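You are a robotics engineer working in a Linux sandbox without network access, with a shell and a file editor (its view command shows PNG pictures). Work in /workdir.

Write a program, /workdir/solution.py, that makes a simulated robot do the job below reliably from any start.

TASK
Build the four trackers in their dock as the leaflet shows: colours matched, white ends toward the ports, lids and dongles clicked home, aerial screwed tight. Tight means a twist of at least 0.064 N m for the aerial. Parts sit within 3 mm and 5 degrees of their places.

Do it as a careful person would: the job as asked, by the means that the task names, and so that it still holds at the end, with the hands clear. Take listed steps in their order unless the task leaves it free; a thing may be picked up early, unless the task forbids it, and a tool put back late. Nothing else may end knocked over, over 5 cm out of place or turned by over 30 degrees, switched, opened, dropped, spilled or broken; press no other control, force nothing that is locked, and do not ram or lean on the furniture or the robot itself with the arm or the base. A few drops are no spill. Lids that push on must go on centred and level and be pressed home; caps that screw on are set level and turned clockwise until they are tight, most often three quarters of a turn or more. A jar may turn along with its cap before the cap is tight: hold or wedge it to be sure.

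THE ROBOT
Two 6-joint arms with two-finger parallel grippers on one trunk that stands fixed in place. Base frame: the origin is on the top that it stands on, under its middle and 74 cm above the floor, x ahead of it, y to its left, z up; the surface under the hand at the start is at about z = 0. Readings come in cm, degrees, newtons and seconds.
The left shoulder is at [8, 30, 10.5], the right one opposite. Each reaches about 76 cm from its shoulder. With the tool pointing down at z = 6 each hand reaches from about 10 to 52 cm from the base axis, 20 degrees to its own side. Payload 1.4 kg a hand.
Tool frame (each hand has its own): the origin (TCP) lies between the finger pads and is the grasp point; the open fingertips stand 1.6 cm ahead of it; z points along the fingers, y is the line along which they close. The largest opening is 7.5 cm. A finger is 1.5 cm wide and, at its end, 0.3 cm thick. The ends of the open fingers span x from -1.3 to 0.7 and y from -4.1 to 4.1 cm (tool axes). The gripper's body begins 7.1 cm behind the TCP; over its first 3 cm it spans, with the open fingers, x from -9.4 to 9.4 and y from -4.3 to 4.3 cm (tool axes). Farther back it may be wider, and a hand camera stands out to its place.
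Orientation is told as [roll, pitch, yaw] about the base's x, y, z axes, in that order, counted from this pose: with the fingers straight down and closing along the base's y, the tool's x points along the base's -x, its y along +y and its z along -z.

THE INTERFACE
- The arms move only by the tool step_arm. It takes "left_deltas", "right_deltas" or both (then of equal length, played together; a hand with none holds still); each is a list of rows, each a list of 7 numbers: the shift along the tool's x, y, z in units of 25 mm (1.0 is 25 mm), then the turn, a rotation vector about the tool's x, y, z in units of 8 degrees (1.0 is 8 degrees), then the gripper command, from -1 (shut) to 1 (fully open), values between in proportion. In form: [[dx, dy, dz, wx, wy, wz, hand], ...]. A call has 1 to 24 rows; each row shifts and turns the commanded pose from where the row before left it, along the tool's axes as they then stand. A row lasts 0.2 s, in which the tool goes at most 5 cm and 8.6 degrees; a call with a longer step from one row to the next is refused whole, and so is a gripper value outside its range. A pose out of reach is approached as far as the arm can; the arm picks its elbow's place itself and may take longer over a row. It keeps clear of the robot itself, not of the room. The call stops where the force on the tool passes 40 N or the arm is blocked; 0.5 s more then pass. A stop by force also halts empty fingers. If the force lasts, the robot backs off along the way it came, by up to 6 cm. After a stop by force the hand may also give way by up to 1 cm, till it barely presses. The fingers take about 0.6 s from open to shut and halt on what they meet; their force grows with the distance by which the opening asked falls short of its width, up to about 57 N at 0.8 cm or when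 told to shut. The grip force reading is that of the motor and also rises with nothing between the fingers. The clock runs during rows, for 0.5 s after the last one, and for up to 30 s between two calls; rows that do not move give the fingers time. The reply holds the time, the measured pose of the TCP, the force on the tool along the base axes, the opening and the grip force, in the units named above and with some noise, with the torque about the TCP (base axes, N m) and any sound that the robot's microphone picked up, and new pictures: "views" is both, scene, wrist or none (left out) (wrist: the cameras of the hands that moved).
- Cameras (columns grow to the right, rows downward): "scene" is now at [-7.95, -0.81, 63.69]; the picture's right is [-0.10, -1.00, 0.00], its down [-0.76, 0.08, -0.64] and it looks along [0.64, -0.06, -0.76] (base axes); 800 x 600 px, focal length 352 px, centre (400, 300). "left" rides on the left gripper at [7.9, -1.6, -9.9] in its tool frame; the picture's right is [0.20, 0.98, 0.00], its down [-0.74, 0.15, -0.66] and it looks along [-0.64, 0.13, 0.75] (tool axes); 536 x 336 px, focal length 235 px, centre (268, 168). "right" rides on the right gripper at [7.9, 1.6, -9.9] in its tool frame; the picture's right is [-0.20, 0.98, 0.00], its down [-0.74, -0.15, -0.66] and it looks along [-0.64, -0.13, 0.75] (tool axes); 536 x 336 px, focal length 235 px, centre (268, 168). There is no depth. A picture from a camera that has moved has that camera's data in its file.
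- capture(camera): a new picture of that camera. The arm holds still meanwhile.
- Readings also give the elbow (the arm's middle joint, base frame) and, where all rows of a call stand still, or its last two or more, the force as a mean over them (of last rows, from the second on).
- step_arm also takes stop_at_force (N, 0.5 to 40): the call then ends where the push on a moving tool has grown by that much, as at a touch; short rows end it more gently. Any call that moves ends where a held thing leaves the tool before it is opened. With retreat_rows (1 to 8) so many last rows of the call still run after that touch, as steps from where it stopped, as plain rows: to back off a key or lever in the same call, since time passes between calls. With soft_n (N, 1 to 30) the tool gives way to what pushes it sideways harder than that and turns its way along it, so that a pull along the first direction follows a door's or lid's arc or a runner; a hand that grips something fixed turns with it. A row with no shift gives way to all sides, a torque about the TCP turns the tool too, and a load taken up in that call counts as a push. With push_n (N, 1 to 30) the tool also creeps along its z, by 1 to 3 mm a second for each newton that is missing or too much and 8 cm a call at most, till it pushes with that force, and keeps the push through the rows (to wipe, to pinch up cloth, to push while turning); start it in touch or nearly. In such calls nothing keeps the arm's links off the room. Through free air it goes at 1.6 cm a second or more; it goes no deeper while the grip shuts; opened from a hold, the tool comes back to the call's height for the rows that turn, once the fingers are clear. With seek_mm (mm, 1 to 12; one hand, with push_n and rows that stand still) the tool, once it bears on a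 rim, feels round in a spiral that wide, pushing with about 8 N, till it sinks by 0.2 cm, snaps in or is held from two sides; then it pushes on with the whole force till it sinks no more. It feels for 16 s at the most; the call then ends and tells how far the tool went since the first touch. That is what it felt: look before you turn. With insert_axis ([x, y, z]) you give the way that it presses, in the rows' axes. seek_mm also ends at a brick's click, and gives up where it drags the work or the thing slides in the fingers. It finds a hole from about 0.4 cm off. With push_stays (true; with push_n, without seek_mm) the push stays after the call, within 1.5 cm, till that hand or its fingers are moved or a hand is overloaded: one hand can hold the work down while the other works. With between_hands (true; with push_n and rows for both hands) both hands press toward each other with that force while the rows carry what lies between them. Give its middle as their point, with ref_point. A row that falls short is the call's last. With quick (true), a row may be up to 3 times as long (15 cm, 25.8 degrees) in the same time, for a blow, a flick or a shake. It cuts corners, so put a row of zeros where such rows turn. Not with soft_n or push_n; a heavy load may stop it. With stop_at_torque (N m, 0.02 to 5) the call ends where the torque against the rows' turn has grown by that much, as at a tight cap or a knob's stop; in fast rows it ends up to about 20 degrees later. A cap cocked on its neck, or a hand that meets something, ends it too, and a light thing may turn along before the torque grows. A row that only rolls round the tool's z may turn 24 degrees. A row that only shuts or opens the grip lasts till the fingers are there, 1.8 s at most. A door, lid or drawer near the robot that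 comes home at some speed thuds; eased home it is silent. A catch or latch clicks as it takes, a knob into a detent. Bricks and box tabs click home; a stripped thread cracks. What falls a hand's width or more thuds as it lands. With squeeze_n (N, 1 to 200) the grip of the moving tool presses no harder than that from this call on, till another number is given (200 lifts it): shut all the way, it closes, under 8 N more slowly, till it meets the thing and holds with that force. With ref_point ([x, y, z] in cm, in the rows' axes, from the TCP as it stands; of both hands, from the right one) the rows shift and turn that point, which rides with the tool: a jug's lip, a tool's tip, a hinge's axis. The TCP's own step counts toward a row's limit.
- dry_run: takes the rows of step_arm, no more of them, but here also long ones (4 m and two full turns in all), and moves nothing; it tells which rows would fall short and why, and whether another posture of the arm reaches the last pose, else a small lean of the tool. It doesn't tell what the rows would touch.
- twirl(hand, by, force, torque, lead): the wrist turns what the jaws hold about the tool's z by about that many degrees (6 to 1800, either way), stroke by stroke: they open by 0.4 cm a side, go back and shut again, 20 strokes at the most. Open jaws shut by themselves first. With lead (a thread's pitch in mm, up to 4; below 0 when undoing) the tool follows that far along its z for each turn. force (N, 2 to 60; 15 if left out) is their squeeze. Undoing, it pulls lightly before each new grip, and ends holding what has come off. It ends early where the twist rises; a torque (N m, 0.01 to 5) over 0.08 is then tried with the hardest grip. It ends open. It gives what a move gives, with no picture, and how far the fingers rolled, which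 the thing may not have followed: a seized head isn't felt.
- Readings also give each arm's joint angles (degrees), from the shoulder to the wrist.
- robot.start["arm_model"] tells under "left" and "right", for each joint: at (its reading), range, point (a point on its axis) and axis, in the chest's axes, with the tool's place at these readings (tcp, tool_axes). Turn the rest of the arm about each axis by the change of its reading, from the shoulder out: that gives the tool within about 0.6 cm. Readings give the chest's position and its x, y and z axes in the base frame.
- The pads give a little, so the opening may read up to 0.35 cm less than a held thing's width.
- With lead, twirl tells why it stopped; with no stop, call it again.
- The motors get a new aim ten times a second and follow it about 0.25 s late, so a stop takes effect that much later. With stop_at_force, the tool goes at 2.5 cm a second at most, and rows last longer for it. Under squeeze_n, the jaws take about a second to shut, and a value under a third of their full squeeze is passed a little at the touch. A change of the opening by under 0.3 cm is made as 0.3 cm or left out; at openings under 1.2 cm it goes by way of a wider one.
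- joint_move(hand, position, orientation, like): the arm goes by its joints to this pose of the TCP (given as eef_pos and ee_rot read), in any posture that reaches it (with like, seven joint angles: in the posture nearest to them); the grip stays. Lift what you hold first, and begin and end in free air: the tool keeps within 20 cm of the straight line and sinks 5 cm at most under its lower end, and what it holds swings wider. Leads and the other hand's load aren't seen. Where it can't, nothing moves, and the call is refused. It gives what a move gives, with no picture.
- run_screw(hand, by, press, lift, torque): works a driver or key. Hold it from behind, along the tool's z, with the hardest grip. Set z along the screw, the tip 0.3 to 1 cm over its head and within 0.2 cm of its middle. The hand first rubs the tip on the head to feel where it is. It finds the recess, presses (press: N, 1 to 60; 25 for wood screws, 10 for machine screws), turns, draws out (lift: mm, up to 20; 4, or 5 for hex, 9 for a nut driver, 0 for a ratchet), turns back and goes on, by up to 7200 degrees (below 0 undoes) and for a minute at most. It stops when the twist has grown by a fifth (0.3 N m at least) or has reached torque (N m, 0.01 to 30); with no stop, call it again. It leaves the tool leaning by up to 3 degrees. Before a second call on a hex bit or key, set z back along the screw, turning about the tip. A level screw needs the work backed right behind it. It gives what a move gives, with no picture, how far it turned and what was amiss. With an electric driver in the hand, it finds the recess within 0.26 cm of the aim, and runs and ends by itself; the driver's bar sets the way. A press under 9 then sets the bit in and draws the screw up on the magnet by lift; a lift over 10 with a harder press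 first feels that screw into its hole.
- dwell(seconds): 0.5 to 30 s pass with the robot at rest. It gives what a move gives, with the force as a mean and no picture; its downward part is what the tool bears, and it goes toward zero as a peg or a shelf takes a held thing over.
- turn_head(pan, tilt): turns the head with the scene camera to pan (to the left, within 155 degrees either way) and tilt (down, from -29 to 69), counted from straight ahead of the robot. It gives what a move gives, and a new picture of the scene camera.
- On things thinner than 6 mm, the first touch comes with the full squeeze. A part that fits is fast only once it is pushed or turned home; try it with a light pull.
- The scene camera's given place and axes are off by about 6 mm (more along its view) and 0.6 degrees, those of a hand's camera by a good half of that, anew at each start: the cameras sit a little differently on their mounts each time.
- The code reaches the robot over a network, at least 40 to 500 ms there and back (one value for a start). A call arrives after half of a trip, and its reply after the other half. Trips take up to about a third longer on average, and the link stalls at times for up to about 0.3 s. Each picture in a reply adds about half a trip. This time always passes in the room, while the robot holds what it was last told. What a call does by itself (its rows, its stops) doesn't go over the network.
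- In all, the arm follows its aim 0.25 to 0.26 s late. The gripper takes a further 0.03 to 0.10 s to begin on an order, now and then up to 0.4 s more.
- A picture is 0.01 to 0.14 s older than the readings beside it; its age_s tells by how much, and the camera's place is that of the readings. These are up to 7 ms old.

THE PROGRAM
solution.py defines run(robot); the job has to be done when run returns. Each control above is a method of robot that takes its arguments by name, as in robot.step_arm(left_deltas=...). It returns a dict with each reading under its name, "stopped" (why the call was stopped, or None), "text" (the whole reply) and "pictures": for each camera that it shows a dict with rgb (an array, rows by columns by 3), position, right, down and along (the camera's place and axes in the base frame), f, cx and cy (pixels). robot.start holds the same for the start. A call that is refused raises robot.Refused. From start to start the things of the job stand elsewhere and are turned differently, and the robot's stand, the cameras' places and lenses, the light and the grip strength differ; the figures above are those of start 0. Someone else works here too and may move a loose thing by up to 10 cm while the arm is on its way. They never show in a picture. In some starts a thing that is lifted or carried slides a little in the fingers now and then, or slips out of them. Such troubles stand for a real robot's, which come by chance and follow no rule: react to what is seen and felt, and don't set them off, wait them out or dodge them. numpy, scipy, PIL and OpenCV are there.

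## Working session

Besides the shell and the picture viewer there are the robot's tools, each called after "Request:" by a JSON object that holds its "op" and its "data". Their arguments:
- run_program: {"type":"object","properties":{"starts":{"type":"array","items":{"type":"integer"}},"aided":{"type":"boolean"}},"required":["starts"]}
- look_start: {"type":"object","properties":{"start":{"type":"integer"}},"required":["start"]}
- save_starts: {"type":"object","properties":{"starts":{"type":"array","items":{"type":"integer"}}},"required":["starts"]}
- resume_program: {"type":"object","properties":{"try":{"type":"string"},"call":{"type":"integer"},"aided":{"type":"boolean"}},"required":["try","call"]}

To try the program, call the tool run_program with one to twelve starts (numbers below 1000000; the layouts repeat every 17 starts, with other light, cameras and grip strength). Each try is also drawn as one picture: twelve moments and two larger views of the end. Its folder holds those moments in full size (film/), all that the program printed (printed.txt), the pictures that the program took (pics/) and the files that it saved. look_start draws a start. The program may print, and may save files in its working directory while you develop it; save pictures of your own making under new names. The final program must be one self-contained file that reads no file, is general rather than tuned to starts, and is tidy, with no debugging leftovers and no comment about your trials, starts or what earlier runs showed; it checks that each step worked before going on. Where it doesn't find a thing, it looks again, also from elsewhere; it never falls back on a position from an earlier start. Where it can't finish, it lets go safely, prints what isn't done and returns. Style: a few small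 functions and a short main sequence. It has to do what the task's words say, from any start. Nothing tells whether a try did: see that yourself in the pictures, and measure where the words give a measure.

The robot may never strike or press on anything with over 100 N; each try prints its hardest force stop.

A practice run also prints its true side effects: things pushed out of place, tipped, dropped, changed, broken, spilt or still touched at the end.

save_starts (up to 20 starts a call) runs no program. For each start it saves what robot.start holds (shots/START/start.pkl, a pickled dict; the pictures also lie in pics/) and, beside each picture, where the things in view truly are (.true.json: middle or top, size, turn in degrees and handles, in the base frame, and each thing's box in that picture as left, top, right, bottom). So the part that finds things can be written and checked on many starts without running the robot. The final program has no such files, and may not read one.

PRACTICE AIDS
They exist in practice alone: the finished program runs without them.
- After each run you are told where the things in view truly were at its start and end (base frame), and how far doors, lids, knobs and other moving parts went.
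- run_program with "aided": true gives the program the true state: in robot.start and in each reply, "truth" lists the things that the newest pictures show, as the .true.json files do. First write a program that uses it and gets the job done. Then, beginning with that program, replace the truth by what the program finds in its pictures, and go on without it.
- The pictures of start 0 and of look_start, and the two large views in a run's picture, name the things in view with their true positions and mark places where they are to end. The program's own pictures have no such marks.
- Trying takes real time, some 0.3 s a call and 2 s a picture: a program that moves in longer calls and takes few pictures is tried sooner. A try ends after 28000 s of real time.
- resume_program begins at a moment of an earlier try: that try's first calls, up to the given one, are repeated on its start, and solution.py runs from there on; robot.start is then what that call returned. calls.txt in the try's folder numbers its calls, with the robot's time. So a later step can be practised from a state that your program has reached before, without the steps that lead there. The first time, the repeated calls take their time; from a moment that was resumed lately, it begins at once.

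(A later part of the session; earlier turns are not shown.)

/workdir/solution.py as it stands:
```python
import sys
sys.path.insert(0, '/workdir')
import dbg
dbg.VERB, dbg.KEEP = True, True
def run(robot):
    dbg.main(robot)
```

View /workdir/v/a.png

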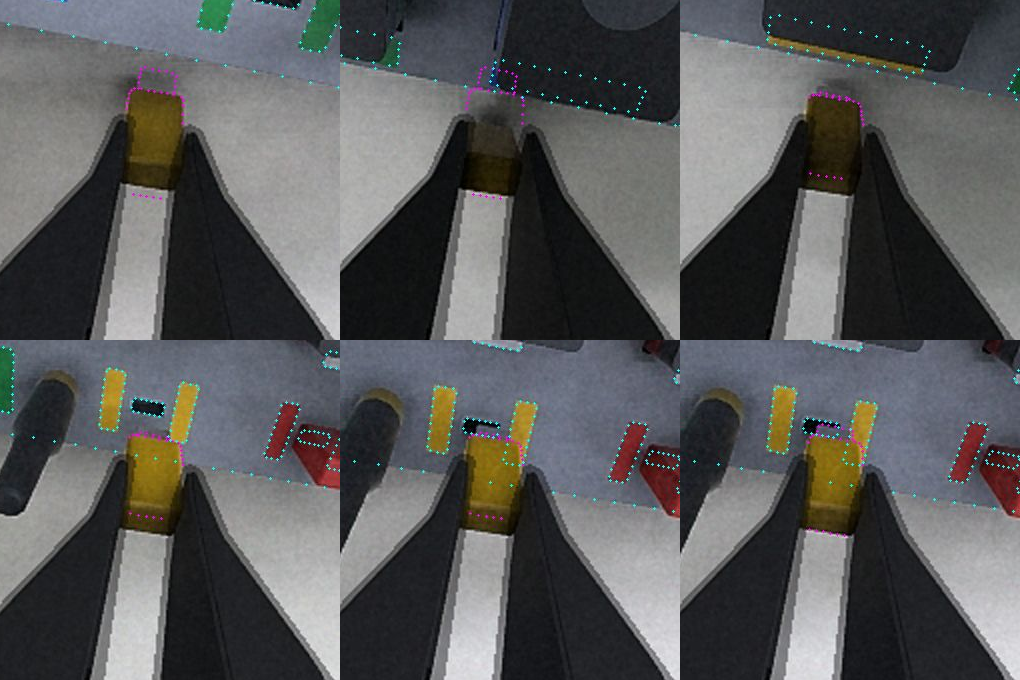

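```bash
cd /workdir; ls; wc -l src/*.py prog.py; cat ed.py; cat mk.sh; cat res.sh; cat fn.sh
```

```text
Ts.pkl
__pycache__
a.txt
aer.pkl
arm.py
b.txt
bund.py
cal1.pkl
cal9.pkl
dbg.py
dev.py
dev2.py
dev_solution.py
dh.py
ds.py
e1.py
e2.py
e3.py
e4.py
e5.py
e6.py
e7.py
e8.py
ed.py
ex.py
ex2.py
fake.py
fi.py
fn.sh
geo.py
kin.py
la.py
lay.py
m.py
mk.sh
mont.py
parts.py
pics
prog.py
res.sh
runs
sab_solution.py
shots
sm.py
solution.py
src
src_044
start0
state1.pkl
t1.py
t10.py
t11.py
t12.py
t13.py
t14.py
t15.py
t16.py
t17.py
t18.py
t19.py
t2.py
t20.py
t3.py
t4.py
t5.py
t6.py
t7.py
t8.py
t9.py
tb.py
tb2.py
tb3.py
tc.py
td1.py
td2.py
td3.py
tg.py
tp1.py
tp2.py
tp3.py
tp4.py
tv1.py
tv2.py
tv3.py
tv4.py
tv5.py
tv6.py
tw1.py
tw2.py
tw3.py
tw4.py
v
vis.py
z1.py
z2.py
z3.py
z4.py
z5.py
z6.py
z7.py
z8.py
z9.py
   184 src/1_geometry.py
   181 src/2_things.py
   464 src/3_vision.py
   201 src/4_arm.py
   259 src/5_cell.py
   271 src/6_plan.py
   372 src/7_work.py
  1932 prog.py
  3864 total
def sub(f,a,b,n=1):
    s=open('/workdir/src/'+f).read(); assert s.count(a)>=1,(f,a); assert n!=1 or s.count(a)==1,(f,a,s.count(a)); open('/workdir/src/'+f,'w').write(s.replace(a,b))
def between(f,a,b,new):
    s=open('/workdir/src/'+f).read(); i=s.index(a); j=s.index(b,i) if b else len(s); open('/workdir/src/'+f,'w').write(s[:i]+new+s[j:])
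G,TH,V,A,C,P,W='1_geometry.py','2_things.py','3_vision.py','4_arm.py','5_cell.py','6_plan.py','7_work.py'
#!/bin/bash
cd /workdir && cat src/[1-9]_*.py > prog.py
#!/bin/bash
# res.sh run call [stop-condition]
cat > /workdir/solution.py <<EOT
import sys
sys.path.insert(0, '/workdir')
import dbg
dbg.VERB, dbg.KEEP = True, True
dbg.STOP=lambda c,n: ${3:-False}
def run(robot):
    dbg.main(robot,'/workdir/runs/$1/ck/$2.pkl')
EOT
f () 
{ 
    awk -v a=$2 -v b=$3 '$1>=a && $1<=b' runs/$1/o.txt | grep -v "dock resid" | sed 's/  */ /g; s/np.float64//g; s/array//g' | cut -c1-${4:-210}
}
```

```bash
cd /workdir; cat src/4_arm.py
```

```text
# ---------------------------------------------------------------- An arm

SWEEP = np.array([.45, .4, .35, .2, .15, .1])  # about how far a degree of each joint moves the hand


def wander(ends, clear):
    """A way between two postures: random branches grow from both till they meet, then corners are cut."""
    trees = [[[q]] for q in ends]
    nearest = lambda tree, q: tree[norm((np.array([path[-1] for path in tree]) - q) * SWEEP, axis=1).argmin()]
    for n in range(4000):
        aim = np.average([*ends, [ends[n % 2][0], *PARK[1:]]], 0, rng.random(3) ** 2) + rng.normal(0, [25, 30, 30, 35, 30, 35])
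        path = nearest(trees[n % 2], aim)
        step = path[-1] + (aim - path[-1]) * min(1, rng.uniform(2, 14) / norm((aim - path[-1]) * SWEEP))
        if clear(path[-1], step):
            trees[n % 2].append(path + [step])
            other = nearest(trees[1 - n % 2], step)
            if clear(step, other[-1]):
                way = (path + [step] + other[::-1])[::1 - n % 2 * 2]
                for i in range(len(way)):
                    del way[i + 1:next((j for j in range(len(way) - 1, i + 1, -1) if clear(way[i], way[j])), 0)]
                return way
    raise Trouble('an arm found no clear way')


class Arm:
    """One arm, commanded in the joint angles that it reads; `tool` and `solve` link these to its true poses."""

    def __init__(self, cell, name):
        self.cell, self.name, self.side, self.balls = cell, name, SIDE[name], hand_balls(name)
        self.mount = camera_mount(cell.reply['pictures'][name], name)[0]
        self.command, self.opening, self.held, self.refused = self.reading(), 7.5, None, []
        self.assume(np.zeros(18))

    def assume(self, error):
        """Takes it that the base, the joints' zeros and the hand are off by this much."""
        self.base, self.zeros, self.flange = about([6, 30 * self.side, 10.5], pose(error[:6])), error[6:12], pose(error[12:])

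    def read(self, what):
        return self.cell.reply[f'{self.name}_{what}']

    def reading(self):
        roll, pitch, yaw = self.read('ee_rot')
        return joints(self.side, shift(*self.read('eef_pos')) @ turn('z', yaw) @ turn('y', pitch) @ turn('x', roll) @ DOWN)

    def frames(self, q):
        F = self.base @ np.array(links(self.side, q + self.zeros))
        F[6] = F[6] @ self.flange
        return F

    def tool(self, q=None):
        return self.frames(self.reading() if q is None else q)[6]

    def solve(self, T, force=None, point=None):
        """The joint angles for a true tool pose, at which the tool is to exert a force at a point."""
        q = joints(self.side, inv(self.base) @ T @ inv(self.flange)) - self.zeros
        return q if force is None else q + wind_up(self.side, q, force, point)

    def over(self, T, height, least=1.7):
        """Joint angles for a height over a pose: straight above it where the arm reaches that, else leaning back."""
        for straight in (height, min(height, least)):
            q = self.solve(shift(z=straight) @ T)
            if slack(q) > 2.5:
                break
        return q - [0, np.degrees((height - straight) / norm(T[:2, 3] - [6, 30 * self.side])), 0, 0, 0, 0]

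    def limbs(self, q):
        """The arm as obstacles."""
        F = self.frames(q)
        return [capsule(F[1, :3, 3], F[2, :3, 3], 5), capsule(apply(F[2], [-4, 0, 0]), F[3, :3, 3], 6),
                capsule(F[3, :3, 3], apply(F[6], [-4, 0, -9]), 6), block(F[6] @ shift(0, 0, -5), [9.5, 7, 7], 1)]

    def spread(self, opening):
        return self.balls[:, :3] + self.balls[:, 4:] * [0, opening / 2, 0]

    def clearance(self, q, blocks, opening, load=(), floor=0.):
        """The least gap that the arm, with points of a load, keeps from obstacles and the table."""
        F = self.frames(q)
        hand, radii = apply(F[6], np.vstack([self.spread(opening), *load])), np.r_[self.balls[:, 3], np.zeros(len(load))]
        near = blocks[distances(apply(F[6], [[0, 0, -7]]), blocks)[:, 0] < 21]
        gaps = np.minimum(distances(hand, near).min(0, initial=99), hand[:, 2] - floor) - radii
        limb = np.vstack([np.linspace(apply(F[2], [-4, 0, 0]), F[3, :3, 3], 5), F[[2, 4], :3, 3]])
        return min(gaps.min(), distances(limb, blocks).min() - 4.5)

    def self_clearance(self, q, opening):
        """The gap between the hand and the robot's body, as the robot reckons it for a command."""
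        F = links(self.side, q)
        body = np.array([*KEEP_OUT, block(F[1] @ shift(z=UPPER / 2), [0, 0, UPPER / 2], 3.3)])
        gap = (distances(apply(F[6], self.spread(opening)), body) - self.balls[:, 3]).min()
        return min([gap] + [2 * norm((q - refused) * SWEEP) - 4 for refused in self.refused])

    # Moving

    def play(self, *legs, look=False, lenient=False, **options):
        """Runs straight in the joints through legs, each its end and its least number of rows.

        With `lenient` the move may fall short or end early, as when the arm only presses on something.
        """
        way = [self.command]
        for end, least in legs:
            end = np.clip(end, *LIMITS + [[.3], [-.3]])
            path = [links(self.side, q)[6] for q in np.linspace(way[-1], end, 9)]
            pace = np.max([apart(a, b) for a, b in zip(path, path[1:])], axis=0) * 8 / [3.2, 7]
            way += list(np.linspace(way[-1], end, max(least, int(pace.max()) + 1) + 1)[1:])
        path, rest = [links(self.side, q)[6] for q in way[:25]], [(q, 1) for q in way[25:]]
        steps = [vector(inv(a) @ b) / ([2.5] * 3 + [np.radians(8)] * 3) for a, b in zip(path, path[1:])]
        rows = {f'{self.name}_deltas': [[*step.tolist(), self.opening / 3.75 - 1] for step in steps]}
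        reply = self.cell.call('step_arm', **rows, **({'views': 'wrist'} if look and not rest else {}), **options)
        self.command = aim = way[len(steps)]
        if reply['stopped'] or 'out of reach' in reply['text']:
            self.anchor()
            if 'left the tool' in reply['text']:
                raise Trouble('it has slipped from the fingers')
            if not lenient and (reply['stopped'] or norm((aim - self.command) * SWEEP) > 1):
                self.refused += [aim] * ("the robot's body" in reply['text'])
                raise Trouble(f"the {self.name} arm stopped: {reply['stopped'] or 'out of reach'}")
            rest = [] if reply['stopped'] else rest or [(self.command, 1)] * look
        if rest:
            return self.play(*rest, look=look, lenient=lenient, **options)
        return self.shot() if look else None

    def grip(self, opening, **options):
        self.opening = min(opening, 7.5)
        return self.play((self.command, 1), **options)

    def anchor(self):
        """Makes the robot's commanded pose agree with `command` again."""
        self.command = self.reading()
        self.cell.call('joint_move', hand=self.name, position=self.read('eef_pos'), orientation=self.read('ee_rot'),
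                       like=self.read('joint angles'))

    def route(self, goal, opening, margin):
        """Joint angles that lead to the goal clear of everything, on as low a way as is found."""
        blocks, ends = self.cell.obstacles(self), np.array([self.command, goal])
        load = apply(self.held.T, CORNERS * self.held.model.half) if self.held else ()
        gap = lambda q: min(self.clearance(q, blocks, opening, load, 1.5), self.self_clearance(q, opening) - .3)
        least, room = np.array([gap(q) for q in ends]) - .1, min(0, slack(self.command) - .1)

        def clear(a, b):
            return all(slack(q) > room and gap(q) > min(margin, *(least + .04 * abs(q - ends).max(1)))
                       for q in rng.permutation(np.linspace(a, b, int(abs(b - a) @ SWEEP) + 2)))

        lifted = [[self.over(self.tool(q), z) for q in ends] for z in (3, 6, 10)]
        raised = [ends - [0, angle, 0, 0, 0, 0] for angle in (12, 25, 40)]
        for vias in [[], *([np.mean(pair, 0)] for pair in lifted), *lifted, *raised, np.c_[ends[:, :1], [PARK[1:]] * 2]]:
            path = [self.command, *vias, goal]
            if all(slack(q) > 0 for q in vias) and all(clear(a, b) for a, b in zip(path, path[1:])):
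                return path[1:]
        return wander(ends, clear)[1:]

    def travel(self, goal, opening=None, margin=1.5, look=False):
        opening = self.opening if opening is None else min(opening, 7.5)
        path = self.route(goal, opening, margin)
        self.opening = opening
        return self.play(*((q, 2) for q in path), look=look)

    def descent(self, T, lag=None):
        """Legs that come down on a pose always in the same way, so that the joints trail by a known lag; and that lag."""
        aside, q = np.array([.9, 0, 0, 0, 1.2, 1.2]), self.solve(T)
        if lag is None:
            lag = np.clip((q - self.solve(shift(z=1) @ T) - aside) / 2, -FRICTION, FRICTION)
        above = [self.over(T, z, 0) + lag for z in (1.5, .6)]
        return [(above[0] + aside, 2), (above[1], 3), (q + lag, 2)], lag

    def hover(self, T, lag=None):
        """Comes down to a pose in free air; gives the picture from there and a better lag."""
        legs, lag = self.descent(T, lag)
        return self.play(*legs, look=True), lag + .6 * (self.solve(T) - self.reading())

    def land(self, T):
        """Comes down to a pose at which the tool touches nothing, and makes up for what it falls short."""
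        self.play(*self.descent(T)[0])
        for _ in range(5):
            miss = (T @ TIP - self.tool() @ TIP)[:3, 3]
            if abs(miss[2]) < .12 and norm(miss) < .3:
                break
            self.play((self.solve(shift(*.8 * miss) @ self.tool(self.command)), 1))

    def touch_down(self):
        """Goes down in small steps till the arm stays behind its command. Tells if that was before the fingers got low."""
        first = None
        while (self.tool() @ TIP)[2, 3] > 1.8:
            self.play((self.solve(shift(z=-.4) @ self.tool(self.command)), 2))
            behind = self.tool()[2, 3] - self.tool(self.command)[2, 3]
            first = behind if first is None else first
            if behind > first + .65:
                return True
        return False

    def rise(self, height, look=False):
        T = self.tool(self.command)
        return self.play(*((self.over(T, z), 2) for z in (min(1.5, height / 2), height)), look=look)

    def shot(self):
        q, width = self.reading(), self.read('width')
        hand = [(FINGER[part] + [0, width / 2, 0]) * [1, s, 1] for s in (-1, 1) for part in ([0, 1, 2, 4, 5, 6], [2, 3, 5, 6])]
        hand.append([[x, y, z] for x, z in ((1, -6.5), (0, -14)) for y in (-6.5, 6.5)])
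        picture = self.cell.reply['pictures'][self.name]
        hidden = [apply(self.tool(q), part) for part in hand] + [outline(self.limbs(q)[0])]
        return Shot(picture, lambda: self.tool(q) @ self.mount, hidden)
```

```bash
cd /workdir; cat src/7_work.py
```

```text
# ---------------------------------------------------------------- Handling a part

FIRM, LIGHT = 45, 3  # squeezes: to carry a part, and to let it turn between the pads


def approach(cell, name, place):
    """Plans a move and brings its hand over the part, till a look from there bears the plan out."""
    for _ in range(8):
        move = plan(cell, cell.find(name), place)
        arm, (spare, high), cell.focus = move.arm, berth(move.thing), move.thing
        cell.park(but=arm)
        cell.notice(arm.travel(arm.over(move.thing.T @ move.grasp.T, high), move.grasp.width + spare, look=True), 28)
        for thing in cell.loose:
            distance, angle = apart(thing.T, move.thing.T)
            if thing.name == name and distance < 1.5 and angle < 15 and thing.quality > SURE:
                if pick_effort(arm, thing, move.grasp, cell.obstacles(arm, but=thing)) < NEVER:
                    cell.focus = thing
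                    return move._replace(thing=thing)
    raise Trouble('it is never where it was seen')


def straddle(cell, arm, thing, grasp):
    """Lowers the open fingers around a part, by a close look. Gives the part's pose."""
    shot, _ = arm.hover(shift(z=1.6) @ thing.T @ grasp.T)
    height, tilt = (.3, 3) if thing.perched else (.08 + .004 * cell.off_dock(thing), .5)
    seen = recognise(shot, thing.name, thing.T, doubt(.35, .35, height, tilt, tilt, 2), cell.around(thing))
    hidden = cell.shown(shot, thing) < .4
    if seen.quality < (SURE if hidden else .35) or apart(seen.T, thing.T)[1] > 15:
        if not (thing.perched or hidden):
            raise Trouble('it is not under the hand')
        seen = thing
    if thing.kind in PRINTED and not thing.perched and right_way_up(shot, seen.model, seen.T) < -.04:
        raise Trouble('it lies the other way up')
    arm.land(seen.T @ grasp.T)
    return seen.T


def take(cell, move):
    arm, grasp, square = move.arm, move.grasp, move.final if move.aside else move.grasp
    T = straddle(cell, arm, move.thing, grasp)
    arm.grip(0, squeeze_n=FIRM)
    least = 1.5 * min(move.thing.model.half) if move.aside else grasp.width - .2
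    if not least < arm.read('width') < grasp.width + .25:
        raise Trouble('the fingers did not close on it')
    offset = vector(inv(arm.tool()) @ T @ grasp.T) * [1, 0, 1, 0, 1, 0]
    arm.held = Thing(move.thing.name, pose(offset) @ inv(square.T))
    cell.loose.remove(move.thing)
    arm.rise(3.5)


def release(arm, spare, high):
    """Takes the load off the hand, opens it and lifts it clear. Gives the picture from there."""
    arm.play((arm.reading(), 2))
    arm.held = None
    arm.grip(arm.read('width') + .2 + spare)
    return arm.rise(high, look=True)


def set_down(cell, arm, T):
    """Puts the held part on the table."""
    thing, tool = Thing(arm.held.name, T), T @ inv(arm.held.T)
    arm.travel(arm.over(tool, 3.3))
    legs, lag = arm.descent(shift(z=.3) @ tool)
    arm.play(*legs, (arm.solve(tool, [0, 0, -1.5], T[:3, 3]) + lag, 3))
    cell.loose.append(thing)
    cell.focus = thing
    release(arm, *berth(thing))


def refit(cell, arm, shot, dock, guesses, enough=.45):
    """Fits the held part from each guess (a pose, its covariance, its pivot and a handicap). Tells how well the best agrees."""
    model, others = HELD[arm.held.name], [(DOCK, dock), *((thing.model, thing.T) for thing in cell.assembly(dock))]
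    fits = [(*fit_model(shot, model, T, spread, others, pivot)[:2], handicap) for T, spread, pivot, handicap in guesses]
    T, agreed, _ = max(fits, key=lambda found: found[1] - found[2], default=(None, 0, 0))
    if agreed > enough:
        arm.held = Thing(arm.held.name, inv(arm.tool()) @ T)
    return agreed


def check_grip(arm):
    if arm.read('width') < .6:
        raise Trouble('it has slipped from the fingers')


def sight(cell, arm, shot):
    """Finds the dock in a hand's picture, and how the part lies in the fingers. Gives the dock's pose."""
    check_grip(arm)
    dock = cell.sight_dock(shot, [Thing(arm.held.name, arm.tool() @ arm.held.T)])
    if dock is None:
        raise Trouble('the dock is not where it was')
    T, pads = arm.tool() @ arm.held.T, arm.tool() @ PAD
    ray = np.r_[unit(PAD[:3, 3] - arm.mount[:3, 3]), 0, 0, 0]
    flat = np.eye(6) - .9 * np.outer(ray, ray) * (arm.held.kind in SLIM)
    guesses = (T, flat @ doubt(.1, .03, .1, .7, 1.5, .7) @ flat, pads, 0), (T, doubt(.4, .04, .4, 1, 7, 1), pads, .08)
    agreed = refit(cell, arm, shot, dock, guesses)
    if agreed < .5 and arm.held.kind == 'dongle':
        turned = [about(pads[:3, 3], pose([0, 0, 0, *np.radians(angle) * pads[:3, 1]])) @ T for angle in range(-48, 49, 8)]
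        refit(cell, arm, shot, dock, [(T, doubt(.3, .04, .3, 1, 5, 1), pads, 0) for T in turned], max(.55, agreed + .15))
    elif agreed < .35:
        raise Trouble('it is not to be seen in the fingers')
    return dock


def gauge(cell, arm, tilts, level):
    """Finds how a slim part lies in the fingers, by the level in the dock's frame that its foot stands on, if any."""
    shot = arm.play((arm.command, 1), look=True)
    check_grip(arm)
    part, tool, guesses = arm.held, arm.tool(), []
    dock = cell.sight_dock(shot, [Thing(part.name, tool @ part.T)])
    dock, sole = cell.dock if dock is None else dock, CORNERS[::2] * [*SEATS[part.kind].corner, part.model.half[2]]
    for tilt in tilts:
        T = tool @ about(PAD[:3, 3], turn('y', tilt_of(part.T) - tilt)) @ part.T
        height = apply(inv(dock) @ T, sole)[:, 2].min()
        if level is None:
            guesses.append((T, doubt(.3, .04, .3, 1, 7, 1), tool @ PAD, 0))
        elif abs(height - level) < .9:
            T = shift(z=level - height) @ T
            foot = shift(*apply(T, sole.mean(0))) @ turn('z', yaw_of(tool))
            guesses.append((T, doubt(.35, .04, .03, 1, 7, 1), foot, abs(height - level) / 8))
    return refit(cell, arm, shot, dock, guesses) > .45


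def stand_up(cell, move):
    """Swings a dongle's plug down: it is held lightly and pushed against the side of the dock."""
    arm, end = move.arm, move.final.tilt
    for _ in range(4):
        start, found = tilt_of(arm.held.T), plan_swing(cell, move, arm.held.T)
        if not found:
            break
        wall, poses = found
        out = wall[:3, 1]
        arm.travel(arm.over(shift(*1.5 * out) @ poses[0], 3.5))
        arm.land(shift(*.6 * out) @ poses[0])
        arm.grip(0, squeeze_n=LIGHT)
        arm.play(*((arm.solve(T, -1.3 * out, apply(T, PAD[:3, 3])), 3) for T in poses), lenient=True)
        for _ in range(10):
            short = (arm.tool() @ PAD - poses[-1] @ PAD)[:3, 3] @ out
            if short < .12:
                break
            arm.play((arm.solve(shift(*-max(.8 * short, .25) * out) @ arm.tool(arm.command)), 2))
        arm.grip(0, squeeze_n=FIRM)
        arm.play((arm.solve(shift(*2 * out + [0, 0, .5]) @ poses[-1]), 4))
        touching = arm.touch_down()
        if not gauge(cell, arm, start + np.linspace(.3, 1.3, 10) * (end - start), -DOCK_TOP if touching else None):
            raise Trouble('it is not to be seen in the fingers')
        arm.rise(4)
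        tilt = tilt_of(arm.held.T)
        tool = shift(z=SEATS['dongle'].rest) @ cell.dock @ move.goal @ grasp_of(move.thing, move.final.yaw, tilt).T
        if touching and (abs(tilt - end) < 7 or abs(tilt - end) < 16 and effort(arm, tool, cell.obstacles(arm), move.grasp.width, 3) < 9):
            return
    raise Trouble('it does not stand up in the fingers')


# ---------------------------------------------------------------- Fitting a part into the dock

def cornered(part, foot, signs, offset, height, tilted):
    """The tool's pose for a held part, off its place and dipped toward one corner of its foot."""
    corner = np.array(SEATS[part.kind].corner)
    lean = tilted * signs * (corner != 0) * np.minimum(14, 5.4 / np.maximum(abs(corner), .1))
    dip = about([*signs * abs(corner), 0], turn('y', lean[0]) @ turn('x', -lean[1]))
    return foot @ shift(*offset * signs * np.sign(corner), height) @ dip @ shift(z=part.model.half[2]) @ inv(part.T)


def feel_in(cell, arm, place, lag):
    """Dips one corner of the held part over the rim, works it into that corner and levels it. Tells if it sank in.

    The pushes go along x and y by turns: a slanting one would stick on the first wall that it meets.
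    """
    part, seat = arm.held, SEATS[arm.held.kind]
    foot, depth = place @ shift(z=seat.rest - part.model.half[2]), seat.rim - seat.rest
    blocks, width, options = cell.obstacles(arm), arm.read('width'), []
    pushes = [(3.5, 0, 4), (3.5, 0, 1), (0, 0, 2), (0, 3.5, 4), (0, 3.5, 1), (0, 0, 2)] * 2 * any(seat.corner)
    stages = [(-.25, depth - .2, 1, [0, 0, -2.5], 3), *((0, depth - .2, 1, [x, y, -2.5], rows) for x, y, rows in pushes),
              (0, depth - .2, 0, [.7, .7, -3], 5), (0, 0, 0, [0, 0, -4], 3)]
    for signs in grid((-1, 1), (-1, 1)):
        axes = foot[:3, :3] * [*signs * np.sign(seat.corner), 1]
        legs = [(arm.solve(cornered(part, foot, signs, *where), axes @ force, foot[:3, 3]) + lag, rows)
                for *where, force, rows in stages]
        start, room = cornered(part, foot, signs, -.25, depth + .1, 1), min(arm.self_clearance(q, width) for q, _ in legs[:7])
        cost = effort(arm, shift(z=-.3) @ start, blocks, width, 1.7) + 20 * max(0, .9 - room)
        options.append((cost + cell.whim(), arm.descent(start, lag)[0] + legs))
    arm.play(*min(options, key=lambda option: option[0])[1], lenient=True)
    miss = (inv(place) @ arm.tool() @ part.T)[:3, 3]
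    return norm(miss[:2]) < .3 and miss[2] - seat.rest < max(.2, depth / 2)


def click_home(cell, arm, place):
    """Presses the held part down, a little harder each time, till it is heard to snap in."""
    tool = arm.tool()
    for force in SEATS[arm.held.kind].push + np.arange(0, 13, 4):
        if 'snap' not in cell.sounds:
            arm.play((arm.solve(tool, [0, 0, -force], place[:3, 3]), 5), lenient=True)
    arm.play((arm.solve(tool), 4))
    return 'snap' in cell.sounds


def insert(cell, arm, goal, click):
    """Brings the held part to its goal in the dock and lets go of it there. Gives the picture from above it."""
    seat, cell.sounds = SEATS[arm.held.kind], ''
    dock = sight(cell, arm, arm.travel(arm.over(cell.dock @ goal @ inv(arm.held.T), seat.rim + 2.5), look=True))
    for tries in range(7):
        lag = None
        for _ in range(2):
            q = arm.solve(shift(z=seat.rest) @ dock @ goal @ inv(arm.held.T))
            if slack(q) < 0 or arm.clearance(q, cell.obstacles(arm), arm.read('width')) < -.3:
                raise Trouble('it has turned in the fingers')
            shot, lag = arm.hover(shift(z=seat.rim + .7) @ dock @ goal @ inv(arm.held.T), lag)
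            dock = sight(cell, arm, shot)
        sunk = feel_in(cell, arm, dock @ goal @ shift(*rng.normal(0, .03 * max(0, tries - 1), 2)), lag)
        if sunk and (not click or click_home(cell, arm, dock @ goal)):
            return release(arm, seat.spare, berth(arm.held)[1] - 1.5)
        if not sunk and arm.held.kind in SLIM:
            gauge(cell, arm, tilt_of(arm.held.T) + np.arange(-14, 15, 7), seat.z + seat.rim - arm.held.model.half[2])
        cell.setbacks += 1
        arm.play((arm.reading(), 2))
        dock = sight(cell, arm, arm.rise(seat.rim + 1.5, look=True))
    raise Trouble('it does not go in')


def seated(cell, shot, name, goal):
    """Tells if a picture shows a part sitting at its goal in the dock."""
    dock = cell.sight_dock(shot, [Thing(name, cell.dock @ goal)])
    thing = Thing(name, (cell.dock if dock is None else dock) @ goal)
    T, agreed, _ = fit_model(shot, thing.model, thing.T, doubt(.15, .15, .15, 2, 2, 2), cell.around(thing))
    distance, angle = apart(T, thing.T)
    return distance < .4 and angle < 5 if agreed > .5 else 'snap' in cell.sounds


def install(cell, name, place):
    """Fetches a part and fits it, by way of other places where one grasp cannot do it."""
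    for _ in range(10):
        move = approach(cell, name, place)
        take(cell, move)
        if move.aside:
            set_down(cell, move.arm, move.goal)
            continue
        if move.grasp.tilt != move.final.tilt:
            stand_up(cell, move)
        home = apart(move.goal, place)[0] < 1
        shot = insert(cell, move.arm, move.goal, click=home and SEATS[name[0]].push > 0)
        cell.focus = Thing(name, cell.dock @ move.goal)
        if not seated(cell, shot, name, move.goal):
            raise Trouble('it does not sit right')
        if home:
            cell.focus = None
            return cell.fitted.append(Thing(name, move.goal))
        cell.loose.append(cell.focus)
    raise Trouble('it does not get to its place')


def make_room(cell, jobs):
    """Slides the dock a little, once at the most, if the next place in it is too near the robot for a hand."""
    slide = not cell.slid and awkwardness(cell, jobs[:1]) > 6 and plan_slide(cell, jobs)
    if not slide:
        return
    (arm, T, way, length), force, aim, gone = slide, 4, 1, 0
    cell.park(but=arm)
    arm.travel(arm.over(T, 4), 0)
    arm.land(T)
    cell.slid = True
    while gone < length + .7 and force < 28:
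        arm.play((arm.solve(shift(*aim * way) @ T, force * way, apply(T, TIP[:3, 3])), 3), lenient=True)
        gone = (arm.tool() @ TIP - T @ TIP)[:3, 3] @ way
        aim, force = (aim, force + 1) if gone < aim - .1 else (aim + .3, force)
    cell.origin = shift(*max(0, gone - .9) * way) @ cell.origin
    cell.variance[:3, :3] += np.diag([.05, .05, 1])
    cell.assume(cell.belief)
    arm.play((arm.solve(shift(*(gone - 1) * way) @ T), 3))
    cell.sight_dock(arm.rise(6, look=True))
    cell.park()
    cell.survey()


def tighten(cell):
    """Screws the aerial down till the wrist feels twice the twist that is asked for."""
    aerial, options = cell.assembly()[0], []
    for arm in cell.arms:
        blocks = cell.obstacles(arm)
        costs = [pick_effort(arm, aerial, grasp_of(aerial, yaw, 0), blocks) for yaw in range(0, 360, 15)]
        options += [(np.roll(costs, -i + 5)[:11].sum() + 9 * costs[i] + cell.whim(), arm, 15 * i) for i in range(24)]
    _, arm, yaw = min(options, key=lambda option: option[0])
    grasp, (spare, high) = grasp_of(aerial, yaw, 0), berth(aerial)
    cell.park(but=arm)
    cell.sight_dock(arm.travel(arm.over(aerial.T @ grasp.T, high), grasp.width + spare, look=True))
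    straddle(cell, arm, cell.assembly()[0], grasp)
    for _ in range(4):
        stopped = cell.call('twirl', hand=arm.name, by=720, force=20, torque=.13, lead=.7)['stopped']
        if stopped and 'rose to the torque' in stopped:
            break
    arm.anchor()
    arm.grip(grasp.width + spare)
    arm.rise(high)
    if not stopped or 'rose to the torque' not in stopped:
        raise Trouble('the aerial does not come tight')


# ---------------------------------------------------------------- The job

def recover(cell):
    """Frees the hands, puts down what they hold, and parks the arms."""
    for arm in cell.arms:
        if arm.held and arm.read('width') > .6:
            arm.rise(2.5)
            set_down(cell, arm, parking_spot(cell, arm))
        elif abs(arm.command - PARK).max() > 4:
            if arm.held:
                cell.focus, arm.held = Thing(arm.held.name, arm.tool() @ arm.held.T), None
            release(arm, 1.2 * (arm.read('width') > .6), max(1, 12 - arm.tool()[2, 3]))
    cell.park()


def parking_spot(cell, arm):
    thing, blocks = Thing(arm.held.name, arm.tool() @ arm.held.T), cell.obstacles(arm)
    for T in (spot @ thing.levelled() for spot in free_spots(cell, thing)):
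        if effort(arm, T @ inv(arm.held.T), blocks, arm.read('width') + 1.4, 5) < 15:
            return T
    raise Trouble('there is no room to put it down')


def persist(cell, step, *arguments):
    """Does a step; after a mishap, looks for the part and at the table anew, and tries again."""
    for attempt in range(10):
        try:
            if attempt:
                recover(cell)
                if cell.focus:
                    cell.locate(cell.focus)
                    cell.focus = None
                    cell.park()
                cell.survey()
            return step(cell, *arguments)
        except Exception as trouble:
            if attempt == 9:
                raise
            print(f'Trying again: {trouble}.')
            cell.setbacks += 1


def get_ready(cell):
    """Parks the arms, and learns where the things and the hands truly are."""
    for arm in cell.arms:
        arm.play((np.r_[arm.command[0], PARK[1], arm.command[2:]], 2), (PARK, 2))
    persist(cell, Cell.survey)
    for arm in cell.arms:
        persist(cell, Cell.calibrate, arm)
    cell.park()
    cell.survey()
    persist(cell, Cell.take_stock)


def run(robot):
    cell = Cell(robot)
    todo = [AERIAL, *product(('shell', 'battery', 'lid', 'dongle'), BAYS)]
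    try:
        get_ready(cell)
        cramped = lambda colour: norm(abs(apply(cell.dock, [BAYS.get(colour, 0), PORT_Y, 0])[:2] - [6, 0]) - [0, 30])
        todo.sort(key=lambda job: (list(SEATS).index(job[0]), cramped(job[1])))
        while todo:
            jobs = [(job if job in STOCK else (job[0], None), place_of(*job)) for job in todo]
            cell.setbacks = 0
            persist(cell, make_room, jobs)
            persist(cell, install, *jobs[0])
            if todo[0] == AERIAL:
                persist(cell, tighten)
            todo.pop(0)
        cell.park()
    except Exception as trouble:
        print(f'Stopped, because {trouble}. Not done:', ', '.join(f'{colour or "the"} {kind}' for kind, colour in todo))
        try:
            recover(cell)
        except Exception as trouble:
            print(f'The arms stay where they are, because {trouble}.')
```

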